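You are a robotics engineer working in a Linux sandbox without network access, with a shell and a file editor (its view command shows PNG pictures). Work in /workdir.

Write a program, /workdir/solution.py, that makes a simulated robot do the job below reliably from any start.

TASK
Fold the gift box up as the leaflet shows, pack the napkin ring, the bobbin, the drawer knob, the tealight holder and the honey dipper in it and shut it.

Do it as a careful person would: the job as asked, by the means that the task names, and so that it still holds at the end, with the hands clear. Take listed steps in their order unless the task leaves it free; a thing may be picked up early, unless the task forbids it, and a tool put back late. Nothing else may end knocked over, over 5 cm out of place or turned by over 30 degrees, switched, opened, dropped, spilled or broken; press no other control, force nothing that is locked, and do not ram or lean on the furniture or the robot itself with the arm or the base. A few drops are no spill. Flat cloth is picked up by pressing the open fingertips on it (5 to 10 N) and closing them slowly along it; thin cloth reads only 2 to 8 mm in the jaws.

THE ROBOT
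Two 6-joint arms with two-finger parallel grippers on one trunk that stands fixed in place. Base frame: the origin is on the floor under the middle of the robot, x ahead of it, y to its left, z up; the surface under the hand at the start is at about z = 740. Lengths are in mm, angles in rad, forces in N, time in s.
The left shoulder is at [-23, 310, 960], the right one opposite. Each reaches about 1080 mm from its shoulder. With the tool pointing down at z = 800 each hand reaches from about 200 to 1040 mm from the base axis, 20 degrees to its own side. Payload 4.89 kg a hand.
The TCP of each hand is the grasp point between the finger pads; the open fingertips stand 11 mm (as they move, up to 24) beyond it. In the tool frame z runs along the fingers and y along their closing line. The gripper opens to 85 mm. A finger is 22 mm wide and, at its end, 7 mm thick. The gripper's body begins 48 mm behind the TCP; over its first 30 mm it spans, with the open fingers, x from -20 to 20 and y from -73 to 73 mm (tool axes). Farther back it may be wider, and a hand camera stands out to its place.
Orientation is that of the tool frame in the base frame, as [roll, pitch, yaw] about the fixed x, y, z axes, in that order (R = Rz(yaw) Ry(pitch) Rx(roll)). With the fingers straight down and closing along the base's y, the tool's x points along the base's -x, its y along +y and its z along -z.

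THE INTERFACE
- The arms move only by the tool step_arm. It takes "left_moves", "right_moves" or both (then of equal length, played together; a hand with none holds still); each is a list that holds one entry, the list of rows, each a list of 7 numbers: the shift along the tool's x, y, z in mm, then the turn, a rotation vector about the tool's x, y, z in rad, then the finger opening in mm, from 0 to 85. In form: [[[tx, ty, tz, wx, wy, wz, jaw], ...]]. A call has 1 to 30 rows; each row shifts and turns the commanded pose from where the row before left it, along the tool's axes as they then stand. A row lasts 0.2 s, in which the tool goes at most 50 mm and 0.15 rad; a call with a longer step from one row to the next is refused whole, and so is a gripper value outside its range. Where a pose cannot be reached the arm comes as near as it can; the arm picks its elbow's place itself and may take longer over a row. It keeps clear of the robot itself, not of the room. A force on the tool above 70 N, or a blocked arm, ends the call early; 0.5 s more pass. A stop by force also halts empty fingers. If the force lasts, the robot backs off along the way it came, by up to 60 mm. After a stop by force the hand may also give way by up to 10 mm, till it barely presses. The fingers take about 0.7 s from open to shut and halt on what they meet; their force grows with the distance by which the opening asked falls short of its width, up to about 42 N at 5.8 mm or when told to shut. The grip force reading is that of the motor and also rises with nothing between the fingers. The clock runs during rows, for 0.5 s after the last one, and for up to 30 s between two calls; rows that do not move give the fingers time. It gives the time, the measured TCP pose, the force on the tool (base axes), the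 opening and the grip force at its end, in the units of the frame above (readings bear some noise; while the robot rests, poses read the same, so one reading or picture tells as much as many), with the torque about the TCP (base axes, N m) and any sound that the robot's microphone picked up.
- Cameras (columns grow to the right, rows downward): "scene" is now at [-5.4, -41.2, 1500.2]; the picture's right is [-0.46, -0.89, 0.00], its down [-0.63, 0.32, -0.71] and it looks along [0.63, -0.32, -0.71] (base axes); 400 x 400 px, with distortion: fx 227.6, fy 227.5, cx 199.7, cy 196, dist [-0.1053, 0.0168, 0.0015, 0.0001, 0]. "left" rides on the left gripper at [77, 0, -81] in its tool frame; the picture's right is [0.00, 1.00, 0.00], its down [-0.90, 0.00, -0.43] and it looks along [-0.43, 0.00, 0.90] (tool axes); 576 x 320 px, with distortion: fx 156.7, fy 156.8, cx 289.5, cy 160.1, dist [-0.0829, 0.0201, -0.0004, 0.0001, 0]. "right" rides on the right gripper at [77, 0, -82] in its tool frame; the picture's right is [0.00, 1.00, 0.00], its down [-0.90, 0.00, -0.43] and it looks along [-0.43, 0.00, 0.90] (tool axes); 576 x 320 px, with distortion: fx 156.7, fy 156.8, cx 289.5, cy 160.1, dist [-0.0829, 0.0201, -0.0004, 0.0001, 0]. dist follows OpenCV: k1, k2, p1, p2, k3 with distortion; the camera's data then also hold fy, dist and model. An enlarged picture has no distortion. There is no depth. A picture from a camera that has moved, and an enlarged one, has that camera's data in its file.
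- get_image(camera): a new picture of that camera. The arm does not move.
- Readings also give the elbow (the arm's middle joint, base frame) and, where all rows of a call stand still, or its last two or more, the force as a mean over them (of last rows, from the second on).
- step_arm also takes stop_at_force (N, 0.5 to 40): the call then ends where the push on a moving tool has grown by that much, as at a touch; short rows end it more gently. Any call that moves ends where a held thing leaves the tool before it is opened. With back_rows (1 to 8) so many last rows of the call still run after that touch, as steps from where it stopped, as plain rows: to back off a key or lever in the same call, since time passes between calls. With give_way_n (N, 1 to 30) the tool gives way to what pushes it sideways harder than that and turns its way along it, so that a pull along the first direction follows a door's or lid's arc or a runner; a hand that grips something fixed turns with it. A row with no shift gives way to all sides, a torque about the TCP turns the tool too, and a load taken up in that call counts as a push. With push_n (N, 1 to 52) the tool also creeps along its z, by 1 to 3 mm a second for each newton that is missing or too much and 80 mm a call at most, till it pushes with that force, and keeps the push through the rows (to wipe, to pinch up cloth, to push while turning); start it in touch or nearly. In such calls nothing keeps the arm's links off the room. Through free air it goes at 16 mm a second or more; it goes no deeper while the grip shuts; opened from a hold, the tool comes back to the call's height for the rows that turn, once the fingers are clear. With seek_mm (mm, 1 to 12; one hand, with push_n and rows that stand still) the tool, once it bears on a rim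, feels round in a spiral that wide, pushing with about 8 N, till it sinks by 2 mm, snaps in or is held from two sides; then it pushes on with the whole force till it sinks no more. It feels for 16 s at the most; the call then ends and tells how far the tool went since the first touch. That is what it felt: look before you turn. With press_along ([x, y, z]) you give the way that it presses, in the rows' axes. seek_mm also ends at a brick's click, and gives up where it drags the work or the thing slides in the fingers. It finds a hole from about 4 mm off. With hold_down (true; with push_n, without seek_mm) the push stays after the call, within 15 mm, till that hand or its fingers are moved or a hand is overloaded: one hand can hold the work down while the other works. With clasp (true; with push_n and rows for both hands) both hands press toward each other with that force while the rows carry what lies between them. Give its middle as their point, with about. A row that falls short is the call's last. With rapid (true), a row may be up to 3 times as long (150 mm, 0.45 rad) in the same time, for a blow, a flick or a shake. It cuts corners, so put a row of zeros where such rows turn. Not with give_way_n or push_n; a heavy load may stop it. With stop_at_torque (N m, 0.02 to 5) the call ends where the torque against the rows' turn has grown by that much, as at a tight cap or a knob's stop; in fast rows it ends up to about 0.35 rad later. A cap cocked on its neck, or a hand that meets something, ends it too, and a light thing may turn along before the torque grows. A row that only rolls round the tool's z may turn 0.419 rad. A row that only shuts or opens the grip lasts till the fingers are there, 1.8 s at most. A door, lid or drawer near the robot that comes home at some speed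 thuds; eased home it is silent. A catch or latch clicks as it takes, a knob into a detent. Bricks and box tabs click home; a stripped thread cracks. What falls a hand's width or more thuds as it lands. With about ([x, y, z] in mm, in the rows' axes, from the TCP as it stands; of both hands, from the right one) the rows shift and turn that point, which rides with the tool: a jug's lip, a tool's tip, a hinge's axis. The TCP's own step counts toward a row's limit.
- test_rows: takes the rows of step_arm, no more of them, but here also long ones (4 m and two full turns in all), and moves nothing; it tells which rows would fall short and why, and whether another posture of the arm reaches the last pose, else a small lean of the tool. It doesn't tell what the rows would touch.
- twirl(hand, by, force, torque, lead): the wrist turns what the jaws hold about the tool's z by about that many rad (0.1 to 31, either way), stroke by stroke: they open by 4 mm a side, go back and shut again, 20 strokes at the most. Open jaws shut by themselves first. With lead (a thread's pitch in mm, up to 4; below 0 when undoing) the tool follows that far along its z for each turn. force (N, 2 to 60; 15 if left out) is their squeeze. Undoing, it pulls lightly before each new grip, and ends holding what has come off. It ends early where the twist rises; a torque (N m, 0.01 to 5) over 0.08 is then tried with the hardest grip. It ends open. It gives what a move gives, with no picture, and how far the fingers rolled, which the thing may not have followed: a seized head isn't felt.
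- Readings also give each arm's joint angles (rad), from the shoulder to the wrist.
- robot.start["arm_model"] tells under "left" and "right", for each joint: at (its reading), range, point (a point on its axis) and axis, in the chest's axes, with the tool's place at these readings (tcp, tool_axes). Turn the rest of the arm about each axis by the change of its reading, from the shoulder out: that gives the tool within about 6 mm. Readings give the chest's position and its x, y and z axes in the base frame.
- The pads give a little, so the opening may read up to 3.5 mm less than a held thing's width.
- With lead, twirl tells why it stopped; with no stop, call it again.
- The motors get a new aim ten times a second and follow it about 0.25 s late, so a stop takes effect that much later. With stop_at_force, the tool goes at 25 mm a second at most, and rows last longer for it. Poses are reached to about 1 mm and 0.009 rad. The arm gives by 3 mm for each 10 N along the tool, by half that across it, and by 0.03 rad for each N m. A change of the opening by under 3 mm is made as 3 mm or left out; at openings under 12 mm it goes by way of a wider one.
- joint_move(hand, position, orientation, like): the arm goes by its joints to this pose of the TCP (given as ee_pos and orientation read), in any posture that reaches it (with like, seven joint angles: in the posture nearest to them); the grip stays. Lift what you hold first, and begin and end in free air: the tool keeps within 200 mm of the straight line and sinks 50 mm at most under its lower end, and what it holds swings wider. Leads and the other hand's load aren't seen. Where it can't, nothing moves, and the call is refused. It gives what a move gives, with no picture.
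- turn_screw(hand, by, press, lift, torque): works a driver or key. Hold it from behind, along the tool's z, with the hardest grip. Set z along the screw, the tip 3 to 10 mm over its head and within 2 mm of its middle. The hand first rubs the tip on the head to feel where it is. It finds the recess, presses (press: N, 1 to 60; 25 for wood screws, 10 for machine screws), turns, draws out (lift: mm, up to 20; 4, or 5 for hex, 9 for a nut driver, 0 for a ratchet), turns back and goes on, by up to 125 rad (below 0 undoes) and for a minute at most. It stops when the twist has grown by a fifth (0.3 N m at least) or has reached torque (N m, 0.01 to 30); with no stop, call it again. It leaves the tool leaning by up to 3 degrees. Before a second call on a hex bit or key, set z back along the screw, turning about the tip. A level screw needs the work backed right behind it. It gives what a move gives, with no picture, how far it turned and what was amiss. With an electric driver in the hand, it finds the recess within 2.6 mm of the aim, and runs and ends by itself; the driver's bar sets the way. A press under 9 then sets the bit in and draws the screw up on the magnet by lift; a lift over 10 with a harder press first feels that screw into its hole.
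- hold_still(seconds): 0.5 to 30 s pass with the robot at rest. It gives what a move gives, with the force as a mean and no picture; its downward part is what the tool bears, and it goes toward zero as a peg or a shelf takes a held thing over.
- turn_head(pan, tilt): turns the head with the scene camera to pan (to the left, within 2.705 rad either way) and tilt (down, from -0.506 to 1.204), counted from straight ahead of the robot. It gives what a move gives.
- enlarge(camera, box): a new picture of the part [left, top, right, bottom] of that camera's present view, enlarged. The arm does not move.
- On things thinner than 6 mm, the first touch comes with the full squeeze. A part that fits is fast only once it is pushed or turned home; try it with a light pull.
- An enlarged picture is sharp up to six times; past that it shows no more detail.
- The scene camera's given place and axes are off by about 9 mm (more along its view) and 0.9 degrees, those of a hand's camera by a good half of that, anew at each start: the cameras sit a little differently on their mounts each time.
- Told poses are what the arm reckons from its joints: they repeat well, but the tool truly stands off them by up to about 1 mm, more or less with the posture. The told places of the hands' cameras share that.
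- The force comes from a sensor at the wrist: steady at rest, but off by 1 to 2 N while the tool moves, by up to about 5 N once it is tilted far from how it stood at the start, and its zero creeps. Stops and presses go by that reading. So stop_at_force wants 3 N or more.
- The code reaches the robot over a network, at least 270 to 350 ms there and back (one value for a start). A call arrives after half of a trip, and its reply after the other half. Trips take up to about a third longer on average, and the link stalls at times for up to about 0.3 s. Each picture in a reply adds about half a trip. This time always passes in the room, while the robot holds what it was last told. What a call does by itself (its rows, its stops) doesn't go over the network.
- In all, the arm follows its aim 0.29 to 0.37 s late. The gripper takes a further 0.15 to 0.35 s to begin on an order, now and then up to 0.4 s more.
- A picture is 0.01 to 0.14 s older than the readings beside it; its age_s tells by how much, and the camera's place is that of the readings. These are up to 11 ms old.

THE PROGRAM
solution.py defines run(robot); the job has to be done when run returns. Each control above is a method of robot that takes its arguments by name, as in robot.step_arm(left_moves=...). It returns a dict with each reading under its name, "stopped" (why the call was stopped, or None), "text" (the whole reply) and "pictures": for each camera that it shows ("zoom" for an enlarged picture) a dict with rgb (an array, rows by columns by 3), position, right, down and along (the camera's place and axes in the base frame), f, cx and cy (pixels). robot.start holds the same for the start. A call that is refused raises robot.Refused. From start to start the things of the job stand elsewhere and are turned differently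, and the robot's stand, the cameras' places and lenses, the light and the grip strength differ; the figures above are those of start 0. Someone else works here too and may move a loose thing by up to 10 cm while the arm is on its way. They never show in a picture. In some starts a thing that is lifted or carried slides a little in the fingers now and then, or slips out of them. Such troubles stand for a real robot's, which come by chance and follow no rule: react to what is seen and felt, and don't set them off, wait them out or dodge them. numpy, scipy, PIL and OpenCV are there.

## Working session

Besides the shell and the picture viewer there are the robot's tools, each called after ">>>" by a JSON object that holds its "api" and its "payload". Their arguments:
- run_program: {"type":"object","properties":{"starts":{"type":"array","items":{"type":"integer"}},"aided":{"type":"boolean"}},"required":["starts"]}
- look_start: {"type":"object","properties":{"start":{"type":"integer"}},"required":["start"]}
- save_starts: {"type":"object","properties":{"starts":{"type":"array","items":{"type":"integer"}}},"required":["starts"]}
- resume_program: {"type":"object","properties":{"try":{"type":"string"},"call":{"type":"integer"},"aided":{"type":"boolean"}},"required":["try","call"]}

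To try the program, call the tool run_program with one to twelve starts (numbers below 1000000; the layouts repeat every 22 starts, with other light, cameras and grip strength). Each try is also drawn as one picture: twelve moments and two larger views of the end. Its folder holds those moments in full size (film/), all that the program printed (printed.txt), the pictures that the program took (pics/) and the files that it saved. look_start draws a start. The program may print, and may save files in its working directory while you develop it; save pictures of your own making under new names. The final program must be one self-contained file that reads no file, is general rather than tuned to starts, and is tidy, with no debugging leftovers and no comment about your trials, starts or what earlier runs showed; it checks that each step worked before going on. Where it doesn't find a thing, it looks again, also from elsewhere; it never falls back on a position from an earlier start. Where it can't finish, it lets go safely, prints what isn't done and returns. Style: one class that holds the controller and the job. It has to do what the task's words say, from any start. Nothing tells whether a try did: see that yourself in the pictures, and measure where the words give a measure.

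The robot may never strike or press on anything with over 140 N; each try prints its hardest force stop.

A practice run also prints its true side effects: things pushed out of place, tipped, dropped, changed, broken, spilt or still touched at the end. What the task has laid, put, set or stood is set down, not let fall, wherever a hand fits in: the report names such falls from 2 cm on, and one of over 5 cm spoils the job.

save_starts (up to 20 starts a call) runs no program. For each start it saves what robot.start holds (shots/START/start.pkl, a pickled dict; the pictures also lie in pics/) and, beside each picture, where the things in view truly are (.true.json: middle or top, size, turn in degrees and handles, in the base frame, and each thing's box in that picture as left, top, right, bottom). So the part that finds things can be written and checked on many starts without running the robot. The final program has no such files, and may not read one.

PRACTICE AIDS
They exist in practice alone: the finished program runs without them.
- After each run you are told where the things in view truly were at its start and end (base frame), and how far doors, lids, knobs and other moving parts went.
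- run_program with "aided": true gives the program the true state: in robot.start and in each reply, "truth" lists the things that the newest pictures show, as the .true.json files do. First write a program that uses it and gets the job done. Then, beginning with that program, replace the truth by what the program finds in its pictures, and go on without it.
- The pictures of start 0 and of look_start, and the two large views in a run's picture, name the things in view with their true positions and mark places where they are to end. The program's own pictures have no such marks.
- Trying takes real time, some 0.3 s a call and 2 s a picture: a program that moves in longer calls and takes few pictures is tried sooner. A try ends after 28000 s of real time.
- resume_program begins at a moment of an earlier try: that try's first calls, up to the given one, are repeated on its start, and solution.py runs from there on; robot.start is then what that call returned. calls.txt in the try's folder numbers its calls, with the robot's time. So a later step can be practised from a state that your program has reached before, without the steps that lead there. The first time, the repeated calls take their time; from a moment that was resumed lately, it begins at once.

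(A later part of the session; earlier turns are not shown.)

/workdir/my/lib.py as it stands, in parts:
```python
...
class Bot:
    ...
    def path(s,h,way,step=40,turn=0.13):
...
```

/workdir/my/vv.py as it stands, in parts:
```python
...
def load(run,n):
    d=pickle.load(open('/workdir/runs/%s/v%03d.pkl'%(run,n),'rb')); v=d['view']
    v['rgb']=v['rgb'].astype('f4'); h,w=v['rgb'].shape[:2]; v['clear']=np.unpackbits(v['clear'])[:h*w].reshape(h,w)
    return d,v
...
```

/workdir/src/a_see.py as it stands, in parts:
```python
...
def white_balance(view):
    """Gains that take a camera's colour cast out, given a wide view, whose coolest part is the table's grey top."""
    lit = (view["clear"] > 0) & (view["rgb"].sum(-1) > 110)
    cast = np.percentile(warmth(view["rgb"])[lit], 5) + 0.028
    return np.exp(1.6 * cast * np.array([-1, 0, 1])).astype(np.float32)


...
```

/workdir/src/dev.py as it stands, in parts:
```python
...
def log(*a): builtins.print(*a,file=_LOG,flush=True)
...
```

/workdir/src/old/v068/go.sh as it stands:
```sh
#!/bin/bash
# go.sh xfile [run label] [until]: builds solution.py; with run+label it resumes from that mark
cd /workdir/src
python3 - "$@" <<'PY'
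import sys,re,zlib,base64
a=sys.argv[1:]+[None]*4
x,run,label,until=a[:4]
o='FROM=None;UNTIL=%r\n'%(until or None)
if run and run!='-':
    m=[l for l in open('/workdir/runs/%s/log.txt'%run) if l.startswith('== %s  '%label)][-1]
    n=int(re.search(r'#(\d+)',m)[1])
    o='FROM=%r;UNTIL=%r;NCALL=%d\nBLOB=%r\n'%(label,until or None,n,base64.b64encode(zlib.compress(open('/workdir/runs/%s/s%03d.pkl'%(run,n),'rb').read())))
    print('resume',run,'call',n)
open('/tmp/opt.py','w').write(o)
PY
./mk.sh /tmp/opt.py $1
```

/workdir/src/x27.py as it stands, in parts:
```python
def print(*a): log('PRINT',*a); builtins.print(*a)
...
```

```bash
cd /workdir; ls; ls src my; cat src/go.sh; cat src/final.py; tail -5 src/x29.py; ls shots | head -60
```

```text
__pycache__
log.txt
my
pics
runs
shots
solution.py
src
start0
my:
072_start1.png
072_start3.png
L.pkl
S.pkl
a.png
avg.npy
b.png
col.pkl
col.py
col2.py
coll.py
crop.py
dry.py
dry2.py
ds.py
e1.py
e10.py
e11.py
e12.py
e13.py
e14.py
e2.py
e3.py
e4.py
e5.py
e6.py
e7.py
e8.py
e9.py
ends.py
f1.txt
f2.txt
feas.py
fitc.py
geom.py
hand0.png
hand1.png
hand2.png
hand3.png
inb.py
insp.py
j.py
jumps.py
lg.sh
lib.py
log.txt
map0.png
map1.png
maps.py
mk.sh
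mont.py
p1.py
p2.py
p3.py
p4.py
p5.py
p6.py
p7.py
peers.py
scene0.png
scene1.png
seq.py
sh.sh
sheet.py
show.sh
sum.sh
t.py
t1.py
t10.py
t11.py
t12.py
t13.py
t14.py
t15.py
t16.py
t17.py
t18.py
t19.py
t2.py
t20.py
t21.py
t22.py
t23.py
t24.py
t25.py
t26.py
t5.py
t6.py
t7.py
t8.py
t9.py
vv.py
wb.py
z.py

src:
a_head.py
a_see.py
b_motion.py
c_eyes.py
c_fold.py
d_move.py
dev.py
e_job.py
ed.py
final.py
go.sh
mk.sh
mock.py
old
r4.sh
wrap.py
x25.py
x26.py
x27.py
x28.py
x29.py
#!/bin/bash
# go.sh xfile [run,run.. label] [until]: builds solution.py; with runs+label it resumes from that mark
cd /workdir/src
python3 - "$@" <<'PY'
import sys,re,zlib,base64
a=sys.argv[1:]+[None]*4
x,runs,label,until=a[:4]
o='FROM=None;UNTIL=%r\n'%(until or None)
if runs and runs!='-':
    o='FROM=%r;UNTIL=%r;BLOBS=[]\n'%(label,until or None)
    for run in runs.split(','):
        run,*at=run.split('#')
        m=[l for l in open('/workdir/runs/%s/log.txt'%run) if l.startswith('== ') and ('  #%s '%at[0] in l if at else l.startswith('== %s  '%label))][-1]
        n=int(re.search(r'#(\d+)',m)[1]); t=int(re.search(r't=(\d+)',m)[1])
        o+='BLOBS.append((%d,%d,%r,%r))\n'%(t,n,m[3:].split('  ')[0],base64.b64encode(zlib.compress(open('/workdir/runs/%s/s%03d.pkl'%(run,n),'rb').read())))
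        print('resume',run,'call',n,'t',t)
open('/tmp/opt.py','w').write(o)
PY
./mk.sh /tmp/opt.py $1
import re
s=''.join(open(f).read() for f in ('a_head.py','a_see.py','b_motion.py','c_eyes.py','c_fold.py','d_move.py','e_job.py'))
out=[]
for l in s.split('\n'):
    t=l.strip()
    if t.startswith(('self.S(','self.note =')) or t.startswith('if ') and ': self.S(' in t: continue
    out.append(re.sub(r'; self\.S\(.*$','',l))
s=re.sub(r'\n{4,}','\n\n\n','\n'.join(out)).rstrip()+'\n\n\ndef run(robot):\n    GiftBoxJob(robot).run()\n'
assert 'self.S(' not in s and 'self.note ' not in s
from wrap import wrap
s=wrap(s)
compile(s,'solution.py','exec')
open('/workdir/solution.py','w').write(s)
            names=list(names); t=s.truth.get(names[0],{'centre':np.zeros(3)})
            if len(names)==1: log('PRINT sought',names[0],s.thing(names[0])[0] if names[0] in s.things else None,'true',(t.get('centre',0)-s.origin)@s.axes,'tilt',t.get('tilt'))
    def draw_from_wall(s,name):
        log('PRINT DRAW',name); super().draw_from_wall(name)
SEED,NDROP,KINDS=3,0,('out','side','front','in','any')
0
1
10
11
12
13
14
15
16
17
18
19
2
20
21
3
4
5
6
7
700000
700001
700002
700003
700004
700005
700006
700007
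700008
700009
700010
700011
700012
700013
700014
700015
700016
700017
700018
700019
8
9
```

```bash
cd /workdir; cat my/wb.py; ls shots/700000 shots/700000/pics; cat my/sum.sh; cat src/x27.py; grep -n "white_balance" -A22 src/a_see.py | head -60
```

```text
from vv import *
np.set_printoptions(precision=2,suppress=True)
run='097_start600014'
g={}
for n in (1,2,3):
    d,v=load(run,n); g[v['camera']]=white_balance(v); print(v['camera'],g[v['camera']])
for n,name in ((69,'right side'),(73,'right side'),(84,'left side'),(95,'left side')):
  for bal in (0,1):
    d,v=load(run,n); s=job(d,2)
    if bal: v['rgb']*=g[v['camera']]
    gs={name:93,**{e:-42 for e in PANELS if PANELS[e][0]==name}}; s.folds.update(gs)
    r=s.fit_folds(v,gs,set(gs)); print(n,bal,round(r,2),{k:round(s.folds[k]) for k in gs})
shots/700000:
pics
start.pkl

shots/700000/pics:
000_left.json
000_left.png
000_left.true.json
000_right.json
000_right.png
000_right.true.json
000_scene.json
000_scene.png
000_scene.true.json
#!/bin/bash
# sum.sh runprefix: digest of each try
for d in /workdir/runs/$1*; do echo "## $(basename $d)"; grep -E '^== |PRINT|WRONG|NOT YET|Traceback|Error|passed its|heard|^final|^stopped|FAILED|left the tool' $d/log.txt | sed -E 's/stops so far: [0-9]+, the hardest at [0-9]+ N//; s/ \(the readings are from.*//; s/; the commanded.*//; s/  +/ /g; s/^== ([a-z ]+) #([0-9]+) t=.*/=\1#\2/' | python3 -c "
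import sys
last=None
for l in sys.stdin:
    l=l.rstrip()
    if l.startswith('='): last=l; continue
    if 'click, click' in l or 'fit [' in l and 'FAILED' in l and '$F'=='' : continue
    print((last or '   ')+' '+l[:${W:-170}]); last=None
"; done
def print(*a): log('PRINT',*a); builtins.print(*a)
def run(robot):
    extra='left_ee_pos' not in robot.start
    if extra: robot.start=robot.hold_still(seconds=0.5)
    s=Dev(robot)
    global FROM
    if FROM: _,n,FROM,blob=min(BLOBS,key=lambda b:abs(b[0]-robot.start['time_s'])); s.restore(blob); s.ncall=n+extra
    if FROM and s.settled is None: s.settled=s.corners()
    def marked(label,f):
        def g(): s.mark(label); return f()
        return g
    all_=[(d.replace('fold the ','').replace('pack the ','').replace(' the lid','').replace('find the blank and the things','survey'),f,p) for d,f,p in s.steps()]
    L=[a[0] for a in all_]; alias={'front':'front wall'}
    part=[(l,marked(l,f),p) for l,f,p in all_[L.index(alias.get(FROM,FROM)) if FROM else 0:L.index(alias.get(UNTIL,UNTIL))+1 if UNTIL else None]]
    s.steps=lambda: list(part)
    try:
        s.run(); s.mark('end'); s.call('get_image',camera='scene'); s.shown={}; s.S('final')
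    except BaseException: log(traceback.format_exc())
37:def white_balance(view):
38-    """Gains that take a camera's colour cast out, given a wide view, whose coolest part is the table's grey top."""
39-    lit = (view["clear"] > 0) & (view["rgb"].sum(-1) > 110)
40-    cast = np.percentile(warmth(view["rgb"])[lit], 5) + 0.028
41-    return np.exp(1.6 * cast * np.array([-1, 0, 1])).astype(np.float32)
42-
43-
44-def panel_solids(frames):
45-    return [np.vstack([outline_of(name, frames, z) for z in (0, CARD)]) for name in PANELS]
46-
47-
48-@functools.cache
49-def rim_points():
50-    """Points along the edges of both faces of each panel: its index, the point, and a point just further on."""
51-    rows = []
52-    for index, (*_, outline) in enumerate(PANELS.values()):
53-        for (a, b), z in itertools.product(zip(np.array(outline), np.roll(outline, 1, 0)), (0, CARD)):
54-            count = int(np.linalg.norm(b - a) / 4)
55-            for k in (np.arange(count) + 0.5) / max(count, 1):
56-                rows.append([index, *(a + k * (b - a)), z, *(a + k * (b - a) + unit(b - a)), z])
57-    rows = np.array(rows)
58-    return rows[:, 0].astype(int), rows[:, 1:4], rows[:, 4:]
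59-
```

```bash
cd /workdir; sed -n 1,45p src/a_see.py; cat > my/camstat.py <<'EOF'
import pickle,sys,glob,os,numpy as np,cv2
rows=[]
for d in sorted(glob.glob('/workdir/shots/*'),key=lambda p:int(os.path.basename(p))):
    n=int(os.path.basename(d))
    try: st=pickle.load(open(d+'/start.pkl','rb'))
    except Exception as e: continue
    o=[n]
    for c in ('scene','left','right'):
        rgb=st['pictures'][c]['rgb'].astype(np.float32)
        lit=rgb.sum(-1)>110
        w=(rgb[...,0]-rgb[...,2])/(rgb.sum(-1)+1e-3)
        g=rgb.mean(-1)
        noise=np.median(np.abs(g-cv2.medianBlur(g,3))[lit])
        lap=np.abs(cv2.Laplacian(cv2.GaussianBlur(g,(0,0),0.7),cv2.CV_32F))
        green=np.median((rgb[...,1]*2/(rgb[...,0]+rgb[...,2]+1e-3))[lit])
        o+= [np.percentile(w[lit],5),green,np.median(g[lit]),np.mean(np.abs(g-cv2.medianBlur(g,3))[lit]),np.percentile(lap,99.5)/np.median(g[lit])*100]
    rows.append(o)
for o in rows: print('%6d'%o[0],' | '.join('%6.3f %.2f %4.0f %.2f %4.1f'%tuple(o[1+5*k:6+5*k]) for k in range(3)))
EOF
python3 my/camstat.py
```

```text
AROUND = unit([p for p in itertools.product((-1, 0, 1), repeat=3) if any(p)])


def camera_pose(view, mount):
    return view["place"] + view["axes"] @ mount[:3], view["axes"] @ Rotation.from_rotvec(mount[3:]).as_matrix()


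def project(view, mount, points):
    """Columns and rows at which points show in a picture."""
    place, axes = camera_pose(view, mount)
    local = (points - place) @ axes
    return view["f"] * local[..., :2] / np.maximum(local[..., 2:], 5) + view["centre"]


def sample(image, pixels, border=0):
    pixels = np.clip(pixels, -1e4, 1e4).astype(np.float32)
    return cv2.remap(image, pixels[..., 0], pixels[..., 1], cv2.INTER_LINEAR, borderValue=border)


def shadow(view, mount, solids, scale=1):
    """The part of a picture that convex solids, given by their corners, cover."""
    place, axes = camera_pose(view, mount)
    mask = np.zeros(np.multiply(view["rgb"].shape[:2], scale), np.uint8)
    for corners in solids:
        corners = corners[(corners - place) @ axes[:, 2] > 12]
        if len(corners) > 2:
            pixels = (project(view, mount, corners) + 0.5) * scale - 0.5
            cv2.fillConvexPoly(mask, cv2.convexHull(np.round(8 * pixels).astype(np.int32)), 1, shift=3)
    return mask


def warmth(rgb):
    """How far toward the brown of card and wood each pixel's colour lies; the table and the floor are at or below 0."""
    return (rgb[..., 0] - rgb[..., 2]) / (rgb.sum(-1) + 30)


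def white_balance(view):
    """Gains that take a camera's colour cast out, given a wide view, whose coolest part is the table's grey top."""
    lit = (view["clear"] > 0) & (view["rgb"].sum(-1) > 110)
    cast = np.percentile(warmth(view["rgb"])[lit], 5) + 0.028
    return np.exp(1.6 * cast * np.array([-1, 0, 1])).astype(np.float32)


def panel_solids(frames):
    return [np.vstack([outline_of(name, frames, z) for z in (0, CARD)]) for name in PANELS]
     0 -0.109 1.01  137 0.87 32.2 | -0.024 1.00  144 0.89 28.8 | -0.018 1.00  139 1.46 30.8
     1 -0.144 1.01  141 0.98 28.3 | -0.039 1.00  149 0.62 24.4 | -0.030 1.00  148 1.33 29.1
     2 -0.118 1.01  125 0.95 33.8 | -0.028 1.01  140 1.03 23.3 | -0.024 1.00  149 1.18 25.1
     3 -0.084 1.01  160 1.09 32.0 | -0.030 1.00  135 0.44 18.8 | -0.032 1.00  144 1.35 23.8
     4 -0.026 1.01  129 1.26 27.2 | -0.048 1.02  157 1.04 28.3 | -0.018 1.00  161 0.88 14.4
     5 -0.084 1.01  139 1.06 29.7 | -0.022 1.02  138 1.25 14.8 | -0.012 1.02  144 1.30 31.5
     6 -0.064 0.98  137 1.18 39.6 | -0.060 1.01  158 1.24 20.3 | -0.047 1.00  143 1.29 24.1
     7 -0.029 1.01  151 1.08 28.7 | -0.022 1.00  170 0.57 21.1 | -0.048 1.01  136 0.66 14.1
     8 -0.151 1.02  152 1.04 33.4 | -0.033 0.99  157 0.71 28.4 | -0.033 1.01  153 1.32 23.8
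     9 -0.152 1.02  134 0.67 26.0 | -0.048 1.00  155 0.50 18.7 | -0.026 1.02  125 0.62 17.1
    10 -0.141 1.02  171 1.83 30.5 | -0.017 1.01  144 0.64 22.5 | -0.031 1.01  163 1.19 27.3
    11 -0.181 1.02  145 0.95 29.6 | -0.044 1.01  141 1.15 21.0 | -0.041 1.01  138 0.74 18.1
    12 -0.161 1.02  166 1.51 29.8 | -0.024 1.02  159 0.74 24.4 | -0.035 1.00  153 0.84 21.5
    13 -0.178 1.02  140 0.81 26.9 | -0.034 1.01  152 1.03 30.2 | -0.023 1.01  152 1.53 22.0
    14 -0.170 1.02  131 1.05 32.7 | -0.019 1.01  151 1.05 30.7 | -0.031 1.01  144 0.88 25.0
    15 -0.131 1.01  149 1.28 30.7 | -0.029 1.01  125 1.38 22.2 | -0.008 1.00  133 1.29 25.7
    16 -0.123 1.04  148 1.31 30.2 | -0.025 1.01  144 1.31 24.5 | -0.013 1.00  149 1.22 29.8
    17 -0.132 1.01  137 1.12 29.5 | -0.020 1.01  160 0.66 22.6 | -0.019 1.01  159 1.38 23.9
    18 -0.171 1.02  141 1.61 35.8 | -0.033 1.01  152 1.16 34.4 | -0.047 1.03  156 0.75 20.3
    19 -0.076 1.00  140 1.96 39.6 | -0.033 1.00  152 0.73 25.5 | -0.038 1.00  153 1.21 33.6
    20 -0.024 1.02  142 1.90 37.1 | -0.025 1.02  143 1.11 30.6 | -0.048 1.03  134 1.13 28.5
    21 -0.112 0.99  142 0.97 32.9 | -0.036 1.01  144 1.26 24.5 | -0.020 1.00  140 0.98 18.3
700000 -0.107 1.00  183 1.09 25.9 | -0.045 1.01  144 0.94 17.8 | -0.035 1.02  140 1.47 30.9
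700001 -0.159 1.01  133 1.35 33.9 | -0.043 0.99  151 0.62 20.6 | -0.030 0.99  153 1.61 26.6
700002 -0.045 1.00  152 1.27 27.7 | -0.034 1.01  138 0.67 27.7 | -0.029 1.01  147 1.31 28.1
700003 -0.092 1.01  129 1.67 30.4 | -0.053 1.02  162 1.03 33.2 | -0.036 1.01  142 1.33 16.6
700004 -0.027 1.01  127 1.25 41.9 | -0.020 1.01  149 0.61 19.7 | -0.047 1.03  141 0.77 22.7
700005 -0.063 1.01  146 1.74 38.7 | -0.081 1.01  161 1.43 30.0 | -0.039 1.00  153 1.28 30.6
700006 -0.130 1.02  135 0.84 28.7 | -0.007 1.00  158 0.99 18.8 | -0.040 1.00  144 1.00 27.2
700007 -0.122 1.02  144 1.15 28.0 | -0.017 1.02  153 1.14 21.4 | -0.033 1.00  140 1.16 28.2
700008 -0.162 1.02  149 0.86 25.8 | -0.033 1.02  164 1.19 25.1 | -0.015 1.01  156 1.14 21.2
700009 -0.178 1.02  130 0.72 25.2 | -0.046 1.01  152 0.65 22.1 | -0.031 1.01  153 0.99 20.2
700010 -0.144 0.99  153 1.36 35.2 | -0.059 1.02  147 1.04 31.8 | -0.041 1.02  153 1.20 24.0
700011 -0.171 1.02  147 1.23 33.2 | -0.035 1.02  139 0.71 16.5 | -0.043 1.01  159 0.73 20.1
700012 -0.088 1.02  139 1.05 35.8 | -0.010 1.00  152 0.68 25.7 | -0.030 1.01  167 1.25 22.5
700013 -0.178 1.02  145 1.52 25.2 | -0.054 1.01  172 1.08 34.2 | -0.042 1.01  134 1.56 32.4
700014 -0.067 1.00  151 1.43 38.4 | -0.032 1.01  135 0.71 26.2 | -0.036 1.01  138 1.36 29.8
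700015 -0.138 1.01  139 1.74 36.6 | -0.020 0.99  143 1.44 24.0 | -0.019 1.00  147 0.93 25.7
700016 -0.144 1.03  129 1.19 34.6 | -0.014 1.01  144 0.96 27.1 | -0.031 1.02  139 0.78 19.7
700017 -0.061 1.01  160 1.13 31.9 | -0.094 1.02  168 1.10 35.1 |  0.019 1.00  165 1.48 31.7
700018 -0.164 1.02  130 0.81 31.1 | -0.035 1.00  153 1.38 18.3 | -0.050 1.02  137 0.95 24.0
700019 -0.108 1.03  141 1.61 27.7 | -0.015 1.00  141 1.31 16.2 | -0.035 1.02  154 1.49 26.8
```

```bash
cd /workdir; grep -n "gains" -B12 -A10 src/c_eyes.py src/b_motion.py src/e_job.py | head -150; grep -n "def survey" -A45 src/*.py | grep -v old | head -90
```

```text
src/c_eyes.py-4-    def look(self, camera):
src/c_eyes.py-5-        """A picture with its camera's place, and the part of it that the arms leave clear."""
src/c_eyes.py-6-        picture = self.call("enlarge", camera=camera, box=FRAMING[camera])["pictures"]["zoom"]
src/c_eyes.py-7-        view = {"camera": camera, "rgb": cv2.GaussianBlur(picture["rgb"].astype(np.float32), (0, 0), 0.7),
src/c_eyes.py-8-                "place": np.array(picture["position"]), "f": picture["f"], "centre": np.array([picture["cx"], picture["cy"]]),
src/c_eyes.py-9-                "axes": np.column_stack([picture[key] for key in ("right", "down", "along")])}
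src/c_eyes.py-10-        solids = []
src/c_eyes.py-11-        for hand in HANDS:
src/c_eyes.py-12-            ends = arm_shape(hand, self.joints(hand), self.aim[hand][2] and self.reading[hand + "_opening"])[2][0]
src/c_eyes.py-13-            first = FINGERS - 2 if hand == camera else 0
src/c_eyes.py-14-            solids += [(pair[:, None] + (radius + 4) * AROUND).reshape(-1, 3) for pair, radius in zip(ends[first:], RADII[first:])]
src/c_eyes.py-15-        view["clear"] = 1 - shadow(view, self.mounts[camera], solids)
src/c_eyes.py:16:        if camera not in self.gains:
src/c_eyes.py:17:            self.gains[camera] = white_balance(view)
src/c_eyes.py:18:        view["rgb"] *= self.gains[camera]
src/c_eyes.py-19-        return view
src/c_eyes.py-20-
src/c_eyes.py-21-    def view_of(self, target, distance, sight=-UP, wide=None, hands=HANDS):
src/c_eyes.py-22-        """Takes a hand to where its camera sees target, as nearly as can be along sight, and looks."""
src/c_eyes.py-23-        poses = [(target - distance * axes @ SIGHT - axes @ CAMERA, axes, 85) for axes in LOOKING]
src/c_eyes.py-24-        costs = np.array([np.degrees(np.arccos(min(1, pose[1] @ SIGHT @ unit(sight)))) / 5 for pose in poses])
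src/c_eyes.py-25-        costs += 0 if wide is None else np.array([4 - 4 * pose[1][:, 1] @ wide for pose in poses])
src/c_eyes.py-26-        found, obstacles = [], self.obstacles()
src/c_eyes.py-27-        for hand in hands:
src/c_eyes.py-28-            q, shapes, room = self.postures(hand, poses, obstacles)
--
src/b_motion.py-3-class GiftBoxJob:
src/b_motion.py-4-    """The controller of both arms, what it knows of the table, and the job."""
src/b_motion.py-5-
src/b_motion.py-6-    def __init__(self, robot):
src/b_motion.py-7-        self.robot = robot
src/b_motion.py-8-        self.reading = robot.start
src/b_motion.py-9-        self.origin, self.axes = TABLE * UP, np.eye(3)
src/b_motion.py-10-        self.folds = dict.fromkeys(PANELS, 0.0)
src/b_motion.py-11-        self.aim = {hand: self.base_pose(hand) for hand in HANDS}
src/b_motion.py-12-        self.holder = None    # the hand that presses the box down
src/b_motion.py-13-        self.loads = {}    # capsules, in tool axes, around what the hands carry
src/b_motion.py-14-        self.mounts = {camera: np.zeros(6) for camera in (*HANDS, "scene")}
src/b_motion.py:15:        self.gains = {}    # for each camera's red, green and blue
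src/b_motion.py-16-        self.edge, self.top, self.clutter = None, None, None
src/b_motion.py-17-        self.things, self.last_seen = {}, {}    # where the things lie, and where those that are sought were last
src/b_motion.py-18-        self.fallen = collections.Counter()    # for a thing that has slipped out, the tries left to set it down anew
src/b_motion.py-19-        self.clicks = 0
src/b_motion.py-20-        self.settled, self.trusting = None, False
src/b_motion.py-21-        self.rocked = False    # whether the base may be up in the air, after the lid was held flat
src/b_motion.py-22-        self.whim, self.dice = 0, np.random.default_rng(0)    # after a failure the choice of postures is varied
src/b_motion.py-23-
src/b_motion.py-24-    # ----- readings and moves -----
src/b_motion.py-25-
src/c_eyes.py:173:    def survey(self):
src/c_eyes.py-174-        """Finds the blank, learns from it how the cameras sit, and maps the table."""
src/c_eyes.py-175-        self.origin = 700 * X + TABLE * UP
src/c_eyes.py-176-        for pan in (None, 0.0, 0.7, -0.7):
src/c_eyes.py-177-            if pan is not None:
src/c_eyes.py-178-                self.travel({hand: self.resting(hand) for hand in HANDS})
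src/c_eyes.py-179-                self.call("turn_head", pan=pan, tilt=0.75)
src/c_eyes.py-180-            glances = [self.look(camera) for camera in ("scene", *HANDS)]
src/c_eyes.py-181-            if not self.seek_box(glances, 180):
src/c_eyes.py-182-                continue
src/c_eyes.py-183-            views = []
src/c_eyes.py-184-            for hand, (y, distance, sight, wide) in itertools.product(HANDS, SURVEY):
src/c_eyes.py-185-                views.append(self.view_of(y * Y, distance, np.array(sight), np.array(wide), [hand]))
src/c_eyes.py-186-            views = [view for view in views if view] + [self.look("scene")]
src/c_eyes.py-187-            if self.seek_box(views, 40) and self.fit_box(views, calibrate=True):
src/c_eyes.py-188-                self.map_table(views)
src/c_eyes.py-189-                along = np.cross(UP, self.edge[0])
src/c_eyes.py-190-                for far in (330, 560):    # the table where the lid will lie, and behind it
src/c_eyes.py-191-                    target = (self.workplace() + far * along + 40 * self.edge[0] - self.origin) @ self.axes
src/c_eyes.py-192-                    views += [view for view in [self.view_of(target, 400, wide=along @ self.axes)] if view]
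src/c_eyes.py-193-                self.map_table(views)
src/c_eyes.py-194-                return self.find_things(THINGS, views)
src/c_eyes.py-195-        raise Trouble("the blank is not to be seen")
src/c_eyes.py-196-
src/c_eyes.py-197-    def map_table(self, views):
src/c_eyes.py-198-        """Maps the table's front edge, its free top, and how far each place is from other things that stand on it."""
src/c_eyes.py-200-        looks = bare_table([overhead(view, self.mounts[view["camera"]], self.origin[2]) for view in views], (apart > 20) & (apart < 150))
src/c_eyes.py-201-        bare = np.nansum(looks, 0) > 0.45 * np.isfinite(looks).sum(0)
src/c_eyes.py-202-        bare = cv2.morphologyEx(bare.astype(np.uint8), cv2.MORPH_OPEN, disc(10))
src/c_eyes.py-203-        labels = cv2.connectedComponents(bare | (apart < 16))[1]
src/c_eyes.py-204-        top = labels == labels[apart == 0][0]
src/c_eyes.py-205-        self.edge = normal, offset = strongest_edge(looks, (apart < 25) | (apart > 400) | (distance_from(top) > 20), np.arange(-80, 80, 0.5))
src/c_eyes.py-206-        depth, along = GRID @ normal[:2] - offset, GRID @ np.cross(UP, normal)[:2]
src/c_eyes.py-207-        beyond = (depth < 8) | (along < np.percentile(along[top & (depth > 30)], 1) + 8)
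src/c_eyes.py-208-        free = cv2.morphologyEx((top | beyond).astype(np.uint8), cv2.MORPH_CLOSE, disc(45))
src/c_eyes.py-209-        self.top = (free > 0) & ~beyond
src/c_eyes.py-210-        self.clutter = distance_from(1 - free) - distance_from(free)
src/c_eyes.py-211-
src/c_eyes.py-212-    def spot_things(self, names, views, area):
src/c_eyes.py-213-        """The patches of wood in an area that the other things do not account for."""
src/c_eyes.py-214-        known = [capsule_of(name, *place) for name, place in self.things.items() if name not in names]
src/c_eyes.py-215-        return wooden_things(views, self.mounts, self.frames(), self.origin[2] + 13, area, known)
src/c_eyes.py-216-
src/c_eyes.py-217-    def find_things(self, names, views=()):
src/c_eyes.py-218-        """Looks into the box and over the table until each of these things is found, not far from where it was."""
```

```bash
cd /workdir; python3 - <<'EOF'
import pickle,numpy as np,cv2
from PIL import Image
ims=[]
for n in (700017,700005,700013):
    st=pickle.load(open(f'shots/{n}/start.pkl','rb'))
    p=st['pictures']
    ims.append(np.hstack([cv2.resize(p['scene']['rgb'],(240,240)),cv2.resize(p['left']['rgb'],(432,240)),cv2.resize(p['right']['rgb'],(432,240))]))
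Image.fromarray(np.vstack(ims)).save('my/a.png')
EOF
```

```text
(no output)
```

View /workdir/my/a.png

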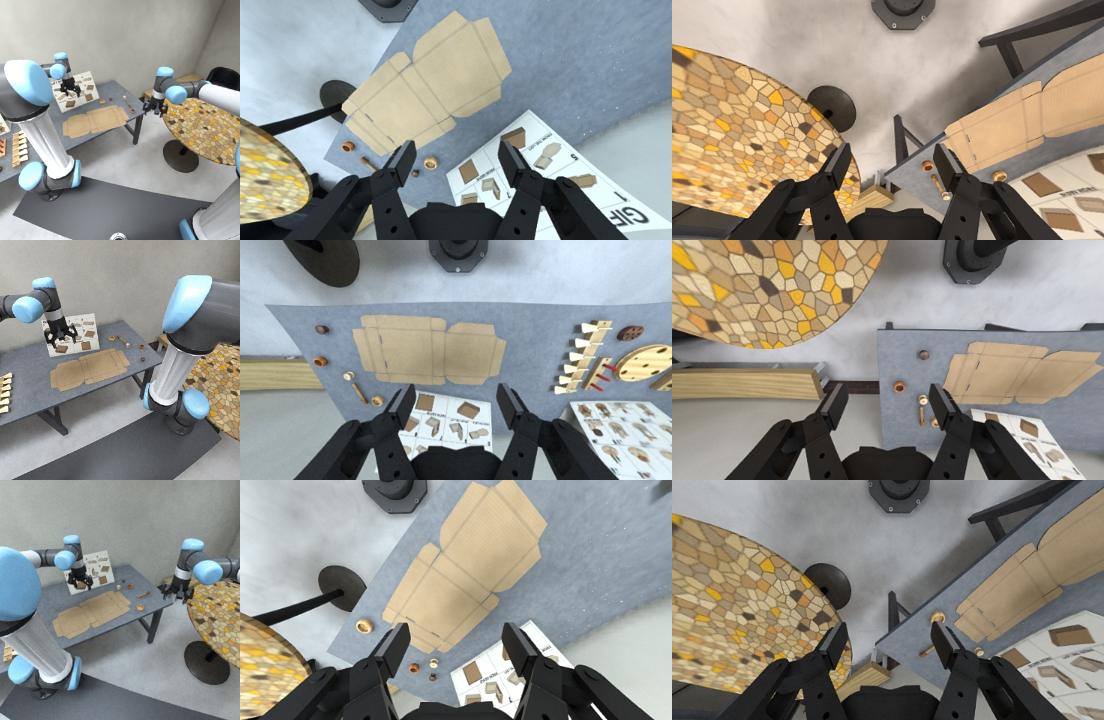

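```bash
cd /workdir/my; cat vv.py | head -50; cat > wb2.py <<'EOF'
from vv import *
import glob,os
np.set_printoptions(precision=2,suppress=True)
for r in sorted(glob.glob('/workdir/runs/0[6-9]*_start*')):
    run=os.path.basename(r)
    try:
        o=[]
        for n in (1,2,3):
            d,v=load(run,n); o.append((v['camera'],round(float(np.log(white_balance(v)[2])/1.6),3)))
        if [c for c,_ in o]==['scene','left','right']: print(run,*[x for _,x in o],end=' | ')
    except Exception as e: pass
EOF
python3 wb2.py
```

```text
import sys,pickle,numpy as np,cv2
G={}
exec(''.join(open('/workdir/src/'+f).read() for f in ('a_head.py','a_see.py','b_motion.py','c_eyes.py','c_fold.py','d_move.py','e_job.py')),G)
globals().update(G)
def load(run,n):
    d=pickle.load(open('/workdir/runs/%s/v%03d.pkl'%(run,n),'rb')); v=d['view']
    v['rgb']=v['rgb'].astype('f4'); h,w=v['rgb'].shape[:2]; v['clear']=np.unpackbits(v['clear'])[:h*w].reshape(h,w)
    return d,v
def job(d,true=False):
    s=GiftBoxJob.__new__(GiftBoxJob)
    for k in ('origin','axes','folds','mounts','things'): setattr(s,k,d[k].copy())
    s.S=lambda *a:None
    if true:
        s.folds.update(d['true'])
        if true>1: s.origin=np.r_[d['tp'][0][:2],s.origin[2]]; s.axes=turn(UP,d['tp'][1])
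    return s
def draw(v,s,lines=True,reach=6,mask=True):
    im=v['rgb'].copy()
    if mask: im[v['clear']==0]*=0.6
    im=np.ascontiguousarray(im.clip(0,255).astype('u1')[...,::-1]); m=s.mounts[v['camera']]; F=s.frames()
    if lines:
        k,n,e,c=match_outline(v,m,F,reach); pn,pt,_=rim_points(); px=project(v,m,placed(F,pn[k],pt[k]))
        for name in PANELS: cv2.polylines(im,[np.round(project(v,m,outline_of(name,F))).clip(-3000,3000).astype('i4')],True,(255,160,0),1)
        for a,b in zip(px,e): cv2.circle(im,tuple(np.round(b).astype(int)),1,(0,255,0) if np.linalg.norm(a-b)<1.5 else (0,0,255),-1)
    return im
def mont(ims,cols=2,out='/workdir/my/a.png',scale=1):
    h=max(i.shape[0] for i in ims); w=max(i.shape[1] for i in ims)
    ims=[cv2.copyMakeBorder(i,0,h-i.shape[0],0,w-i.shape[1],0) for i in ims]; ims+=[ims[0]*0]*(-len(ims)%cols)
    im=np.vstack([np.hstack(ims[i:i+cols]) for i in range(0,len(ims),cols)])
    cv2.imwrite(out,cv2.resize(im,None,fx=scale,fy=scale,interpolation=cv2.INTER_AREA))
if __name__=='__main__':
    ims=[]; mode=sys.argv[1]; run=None
    for a in sys.argv[2:]:
        if '_' in a: run=a; continue
        d,v=load(run,int(a)); im=draw(v,job(d,mode.count('t')),'r' not in mode); cv2.putText(im,'%s %s'%(a,v['camera']),(4,14),0,.5,(0,255,255)); ims.append(im)
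    mont(ims,2 if len(ims)<5 else 3,scale=1 if len(ims)<5 else .8)
062_start1 -0.001 -0.009 -0.002 | 062_start16 0.0 0.005 0.022 | 062_start4 0.017 -0.019 0.01 | 063_start16 0.0 0.005 0.022 | 063_start4 0.017 -0.019 0.01 | 064_start16 0.0 0.005 0.022 | 064_start4 0.017 -0.019 0.01 | 068_start0 -0.023 0.004 0.011 | 068_start10 0.016 0.011 -0.002 | 068_start19 -0.001 -0.005 -0.009 | 068_start3 0.012 -0.0 -0.002 | 072_start1 -0.001 -0.009 -0.002 | 072_start10 0.016 0.011 -0.002 | 072_start19 -0.001 -0.005 -0.009 | 072_start2 0.009 0.001 0.005 | 072_start3 0.012 -0.0 -0.002 | 072_start5 0.036 0.008 0.017 | 073_start11 -0.022 -0.013 -0.01 | 073_start12 -0.028 0.003 -0.003 | 073_start13 -0.018 -0.005 0.007 | 073_start14 -0.007 0.009 -0.002 | 073_start17 -0.009 0.009 0.009 | 073_start18 -0.003 -0.004 -0.016 | 073_start20 0.015 0.004 -0.017 | 073_start21 0.005 -0.006 0.012 | 073_start3 0.012 -0.0 -0.002 | 073_start6 0.019 -0.029 -0.016 | 073_start7 0.004 0.006 -0.016 | 073_start8 -0.003 -0.004 -0.003 | 074_start1 -0.001 -0.009 -0.002 | 074_start10 0.016 0.011 -0.002 | 074_start12 -0.028 0.003 -0.003 | 074_start2 0.009 0.001 0.005 | 074_start4 0.017 -0.019 0.01 | 074_start8 -0.003 -0.004 -0.003 | 077_start0 -0.023 0.004 0.011 | 077_start10 0.016 0.011 -0.002 | 077_start12 -0.028 0.003 -0.003 | 077_start3 0.012 -0.0 -0.002 | 077_start4 0.017 -0.019 0.01 | 077_start8 -0.003 -0.004 -0.003 | 078_start0 -0.023 0.004 0.011 | 078_start1 -0.001 -0.009 -0.002 | 078_start10 0.016 0.011 -0.002 | 078_start12 -0.028 0.003 -0.003 | 078_start4 0.017 -0.019 0.01 | 078_start8 -0.003 -0.004 -0.003 | 079_start24 0.007 -0.004 0.005 | 079_start25 0.005 -0.006 0.022 | 079_start27 0.018 0.018 0.015 | 079_start28 0.008 -0.002 -0.001 | 079_start29 -0.029 0.007 -0.01 | 079_start31 0.032 0.024 0.005 | 079_start33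 0.013 -0.021 -0.004 | 079_start35 0.011 0.009 0.014 | 079_start36 -0.021 -0.021 0.012 | 079_start37 0.006 0.016 -0.022 | 086_start38 0.006 -0.022 0.028 | 086_start39 0.014 0.025 0.006 | 086_start40 -0.021 -0.003 -0.011 | 086_start41 -0.014 0.014 0.001 | 086_start42 -0.013 0.01 0.004 | 086_start43 -0.017 -0.011 0.003 | 086_start44 -0.02 -0.016 0.012 | 086_start45 0.008 -0.013 -0.0 | 086_start46 -0.01 -0.022 0.02 | 086_start51 0.012 -0.007 0.015 | 086_start55 0.005 -0.003 -0.0 | 086_start57 -0.004 -0.013 0.004 | 087_start47 -0.002 0.003 0.0 | 087_start48 0.028 -0.0 -0.033 | 087_start49 0.013 -0.01 0.006 | 087_start50 -0.019 -0.04 -0.009 | 087_start52 0.022 -0.003 -0.014 | 087_start53 -0.009 -0.005 -0.012 | 087_start54 -0.004 -0.012 -0.007 | 087_start56 0.075 0.015 0.006 | 087_start58 0.009 -0.004 -0.019 | 087_start59 0.007 0.023 0.045 | 087_start67 0.02 0.008 0.009 | 087_start73 0.023 0.048 0.006 | 089_start112 -0.012 -0.015 0.015 | 089_start113 0.004 -0.006 -0.035 | 089_start114 -0.007 -0.011 -0.014 | 089_start115 0.006 -0.031 -0.018 | 089_start116 0.003 -0.008 -0.021 | 089_start117 0.015 0.007 -0.001 | 089_start118 0.006 -0.016 -0.014 | 089_start119 0.001 -0.003 0.002 | 090_start500020 -0.004 0.012 0.004 | 090_start500021 -0.022 -0.011 -0.035 | 090_start500022 0.004 -0.01 0.001 | 090_start500023 0.008 0.003 -0.016 | 090_start500024 -0.006 0.001 0.008 | 090_start500025 -0.002 0.001 0.009 | 090_start500026 0.001 -0.024 -0.035 | 090_start500027 -0.019 -0.001 -0.011 | 090_start500028 0.009 -0.001 0.002 | 090_start500029 0.028 0.015 0.033 | 090_start500030 0.018 -0.016 0.012 | 090_start500031 0.007 0.012 0.008 | 097_start600008 0.008 0.016 0.013 | 097_start600009 0.023 -0.001 0.004 | 097_start600010 -0.037 -0.007 -0.003 | 097_start600011 -0.014 -0.027 -0.009 | 097_start600012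 0.002 -0.03 -0.005 | 097_start600013 -0.026 0.002 0.011 | 097_start600014 -0.001 0.088 0.014 | 097_start600015 -0.005 -0.005 -0.003 | 
```

>>> {"api": "save_starts", "payload": {"starts": [700020,700021,700022,700023,700024,700025,700026,700027,700028,700029,700030,700031,700032,700033,700034,700035,700036,700037,700038,700039]}}

```text
shots/700020: start.pkl, pics/000_scene.true.json, pics/000_right.true.json, pics/000_left.true.json
shots/700021: start.pkl, pics/000_scene.true.json, pics/000_right.true.json, pics/000_left.true.json
shots/700022: start.pkl, pics/000_scene.true.json, pics/000_right.true.json, pics/000_left.true.json
shots/700023: start.pkl, pics/000_scene.true.json, pics/000_right.true.json, pics/000_left.true.json
shots/700024: start.pkl, pics/000_scene.true.json, pics/000_right.true.json, pics/000_left.true.json
shots/700025: start.pkl, pics/000_scene.true.json, pics/000_right.true.json, pics/000_left.true.json
shots/700026: start.pkl, pics/000_scene.true.json, pics/000_right.true.json, pics/000_left.true.json
shots/700027: start.pkl, pics/000_scene.true.json, pics/000_right.true.json, pics/000_left.true.json
shots/700028: start.pkl, pics/000_scene.true.json, pics/000_right.true.json, pics/000_left.true.json
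shots/700029: start.pkl, pics/000_scene.true.json, pics/000_right.true.json, pics/000_left.true.json
shots/700030: start.pkl, pics/000_scene.true.json, pics/000_right.true.json, pics/000_left.true.json
shots/700031: start.pkl, pics/000_scene.true.json, pics/000_right.true.json, pics/000_left.true.json
shots/700032: start.pkl, pics/000_scene.true.json, pics/000_right.true.json, pics/000_left.true.json
shots/700033: start.pkl, pics/000_scene.true.json, pics/000_right.true.json, pics/000_left.true.json
shots/700034: start.pkl, pics/000_scene.true.json, pics/000_right.true.json, pics/000_left.true.json
shots/700035: start.pkl, pics/000_scene.true.json, pics/000_right.true.json, pics/000_left.true.json
shots/700036: start.pkl, pics/000_scene.true.json, pics/000_right.true.json, pics/000_left.true.json
shots/700037: start.pkl, pics/000_scene.true.json, pics/000_right.true.json, pics/000_left.true.json
shots/700038: start.pkl, pics/000_scene.true.json, pics/000_right.true.json, pics/000_left.true.json
shots/700039: start.pkl, pics/000_scene.true.json, pics/000_right.true.json, pics/000_left.true.json
```

>>> {"api": "save_starts", "payload": {"starts": [700040,700041,700042,700043,700044,700045,700046,700047,700048,700049,700050,700051,700052,700053,700054,700055,700056,700057,700058,700059]}}

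```text
shots/700040: start.pkl, pics/000_scene.true.json, pics/000_right.true.json, pics/000_left.true.json
shots/700041: start.pkl, pics/000_scene.true.json, pics/000_right.true.json, pics/000_left.true.json
shots/700042: start.pkl, pics/000_scene.true.json, pics/000_right.true.json, pics/000_left.true.json
shots/700043: start.pkl, pics/000_scene.true.json, pics/000_right.true.json, pics/000_left.true.json
shots/700044: start.pkl, pics/000_scene.true.json, pics/000_right.true.json, pics/000_left.true.json
shots/700045: start.pkl, pics/000_scene.true.json, pics/000_right.true.json, pics/000_left.true.json
shots/700046: start.pkl, pics/000_scene.true.json, pics/000_right.true.json, pics/000_left.true.json
shots/700047: start.pkl, pics/000_scene.true.json, pics/000_right.true.json, pics/000_left.true.json
shots/700048: start.pkl, pics/000_scene.true.json, pics/000_right.true.json, pics/000_left.true.json
shots/700049: start.pkl, pics/000_scene.true.json, pics/000_right.true.json, pics/000_left.true.json
shots/700050: start.pkl, pics/000_scene.true.json, pics/000_right.true.json, pics/000_left.true.json
shots/700051: start.pkl, pics/000_scene.true.json, pics/000_right.true.json, pics/000_left.true.json
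shots/700052: start.pkl, pics/000_scene.true.json, pics/000_right.true.json, pics/000_left.true.json
shots/700053: start.pkl, pics/000_scene.true.json, pics/000_right.true.json, pics/000_left.true.json
shots/700054: start.pkl, pics/000_scene.true.json, pics/000_right.true.json, pics/000_left.true.json
shots/700055: start.pkl, pics/000_scene.true.json, pics/000_right.true.json, pics/000_left.true.json
shots/700056: start.pkl, pics/000_scene.true.json, pics/000_right.true.json, pics/000_left.true.json
shots/700057: start.pkl, pics/000_scene.true.json, pics/000_right.true.json, pics/000_left.true.json
shots/700058: start.pkl, pics/000_scene.true.json, pics/000_right.true.json, pics/000_left.true.json
shots/700059: start.pkl, pics/000_scene.true.json, pics/000_right.true.json, pics/000_left.true.json
```

>>> {"api": "save_starts", "payload": {"starts": [700060,700061,700062,700063,700064,700065,700066,700067,700068,700069,700070,700071,700072,700073,700074,700075,700076,700077,700078,700079]}}

```text
shots/700060: start.pkl, pics/000_scene.true.json, pics/000_right.true.json, pics/000_left.true.json
shots/700061: start.pkl, pics/000_scene.true.json, pics/000_right.true.json, pics/000_left.true.json
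shots/700062: start.pkl, pics/000_scene.true.json, pics/000_right.true.json, pics/000_left.true.json
shots/700063: start.pkl, pics/000_scene.true.json, pics/000_right.true.json, pics/000_left.true.json
shots/700064: start.pkl, pics/000_scene.true.json, pics/000_right.true.json, pics/000_left.true.json
shots/700065: start.pkl, pics/000_scene.true.json, pics/000_right.true.json, pics/000_left.true.json
shots/700066: start.pkl, pics/000_scene.true.json, pics/000_right.true.json, pics/000_left.true.json
shots/700067: start.pkl, pics/000_scene.true.json, pics/000_right.true.json, pics/000_left.true.json
shots/700068: start.pkl, pics/000_scene.true.json, pics/000_right.true.json, pics/000_left.true.json
shots/700069: start.pkl, pics/000_scene.true.json, pics/000_right.true.json, pics/000_left.true.json
shots/700070: start.pkl, pics/000_scene.true.json, pics/000_right.true.json, pics/000_left.true.json
shots/700071: start.pkl, pics/000_scene.true.json, pics/000_right.true.json, pics/000_left.true.json
shots/700072: start.pkl, pics/000_scene.true.json, pics/000_right.true.json, pics/000_left.true.json
shots/700073: start.pkl, pics/000_scene.true.json, pics/000_right.true.json, pics/000_left.true.json
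shots/700074: start.pkl, pics/000_scene.true.json, pics/000_right.true.json, pics/000_left.true.json
shots/700075: start.pkl, pics/000_scene.true.json, pics/000_right.true.json, pics/000_left.true.json
shots/700076: start.pkl, pics/000_scene.true.json, pics/000_right.true.json, pics/000_left.true.json
shots/700077: start.pkl, pics/000_scene.true.json, pics/000_right.true.json, pics/000_left.true.json
shots/700078: start.pkl, pics/000_scene.true.json, pics/000_right.true.json, pics/000_left.true.json
shots/700079: start.pkl, pics/000_scene.true.json, pics/000_right.true.json, pics/000_left.true.json
```

>>> {"api": "save_starts", "payload": {"starts": [700080,700081,700082,700083,700084,700085,700086,700087,700088,700089,700090,700091,700092,700093,700094,700095,700096,700097,700098,700099]}}

```text
shots/700080: start.pkl, pics/000_scene.true.json, pics/000_right.true.json, pics/000_left.true.json
shots/700081: start.pkl, pics/000_scene.true.json, pics/000_right.true.json, pics/000_left.true.json
shots/700082: start.pkl, pics/000_scene.true.json, pics/000_right.true.json, pics/000_left.true.json
shots/700083: start.pkl, pics/000_scene.true.json, pics/000_right.true.json, pics/000_left.true.json
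shots/700084: start.pkl, pics/000_scene.true.json, pics/000_right.true.json, pics/000_left.true.json
shots/700085: start.pkl, pics/000_scene.true.json, pics/000_right.true.json, pics/000_left.true.json
shots/700086: start.pkl, pics/000_scene.true.json, pics/000_right.true.json, pics/000_left.true.json
shots/700087: start.pkl, pics/000_scene.true.json, pics/000_right.true.json, pics/000_left.true.json
shots/700088: start.pkl, pics/000_scene.true.json, pics/000_right.true.json, pics/000_left.true.json
shots/700089: start.pkl, pics/000_scene.true.json, pics/000_right.true.json, pics/000_left.true.json
shots/700090: start.pkl, pics/000_scene.true.json, pics/000_right.true.json, pics/000_left.true.json
shots/700091: start.pkl, pics/000_scene.true.json, pics/000_right.true.json, pics/000_left.true.json
shots/700092: start.pkl, pics/000_scene.true.json, pics/000_right.true.json, pics/000_left.true.json
shots/700093: start.pkl, pics/000_scene.true.json, pics/000_right.true.json, pics/000_left.true.json
shots/700094: start.pkl, pics/000_scene.true.json, pics/000_right.true.json, pics/000_left.true.json
shots/700095: start.pkl, pics/000_scene.true.json, pics/000_right.true.json, pics/000_left.true.json
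shots/700096: start.pkl, pics/000_scene.true.json, pics/000_right.true.json, pics/000_left.true.json
shots/700097: start.pkl, pics/000_scene.true.json, pics/000_right.true.json, pics/000_left.true.json
shots/700098: start.pkl, pics/000_scene.true.json, pics/000_right.true.json, pics/000_left.true.json
shots/700099: start.pkl, pics/000_scene.true.json, pics/000_right.true.json, pics/000_left.true.json
```

>>> {"api": "save_starts", "payload": {"starts": [700100,700101,700102,700103,700104,700105,700106,700107,700108,700109,700110,700111,700112,700113,700114,700115,700116,700117,700118,700119]}}

```text
shots/700100: start.pkl, pics/000_scene.true.json, pics/000_right.true.json, pics/000_left.true.json
shots/700101: start.pkl, pics/000_scene.true.json, pics/000_right.true.json, pics/000_left.true.json
shots/700102: start.pkl, pics/000_scene.true.json, pics/000_right.true.json, pics/000_left.true.json
shots/700103: start.pkl, pics/000_scene.true.json, pics/000_right.true.json, pics/000_left.true.json
shots/700104: start.pkl, pics/000_scene.true.json, pics/000_right.true.json, pics/000_left.true.json
shots/700105: start.pkl, pics/000_scene.true.json, pics/000_right.true.json, pics/000_left.true.json
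shots/700106: start.pkl, pics/000_scene.true.json, pics/000_right.true.json, pics/000_left.true.json
shots/700107: start.pkl, pics/000_scene.true.json, pics/000_right.true.json, pics/000_left.true.json
shots/700108: start.pkl, pics/000_scene.true.json, pics/000_right.true.json, pics/000_left.true.json
shots/700109: start.pkl, pics/000_scene.true.json, pics/000_right.true.json, pics/000_left.true.json
shots/700110: start.pkl, pics/000_scene.true.json, pics/000_right.true.json, pics/000_left.true.json
shots/700111: start.pkl, pics/000_scene.true.json, pics/000_right.true.json, pics/000_left.true.json
shots/700112: start.pkl, pics/000_scene.true.json, pics/000_right.true.json, pics/000_left.true.json
shots/700113: start.pkl, pics/000_scene.true.json, pics/000_right.true.json, pics/000_left.true.json
shots/700114: start.pkl, pics/000_scene.true.json, pics/000_right.true.json, pics/000_left.true.json
shots/700115: start.pkl, pics/000_scene.true.json, pics/000_right.true.json, pics/000_left.true.json
shots/700116: start.pkl, pics/000_scene.true.json, pics/000_right.true.json, pics/000_left.true.json
shots/700117: start.pkl, pics/000_scene.true.json, pics/000_right.true.json, pics/000_left.true.json
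shots/700118: start.pkl, pics/000_scene.true.json, pics/000_right.true.json, pics/000_left.true.json
shots/700119: start.pkl, pics/000_scene.true.json, pics/000_right.true.json, pics/000_left.true.json
```

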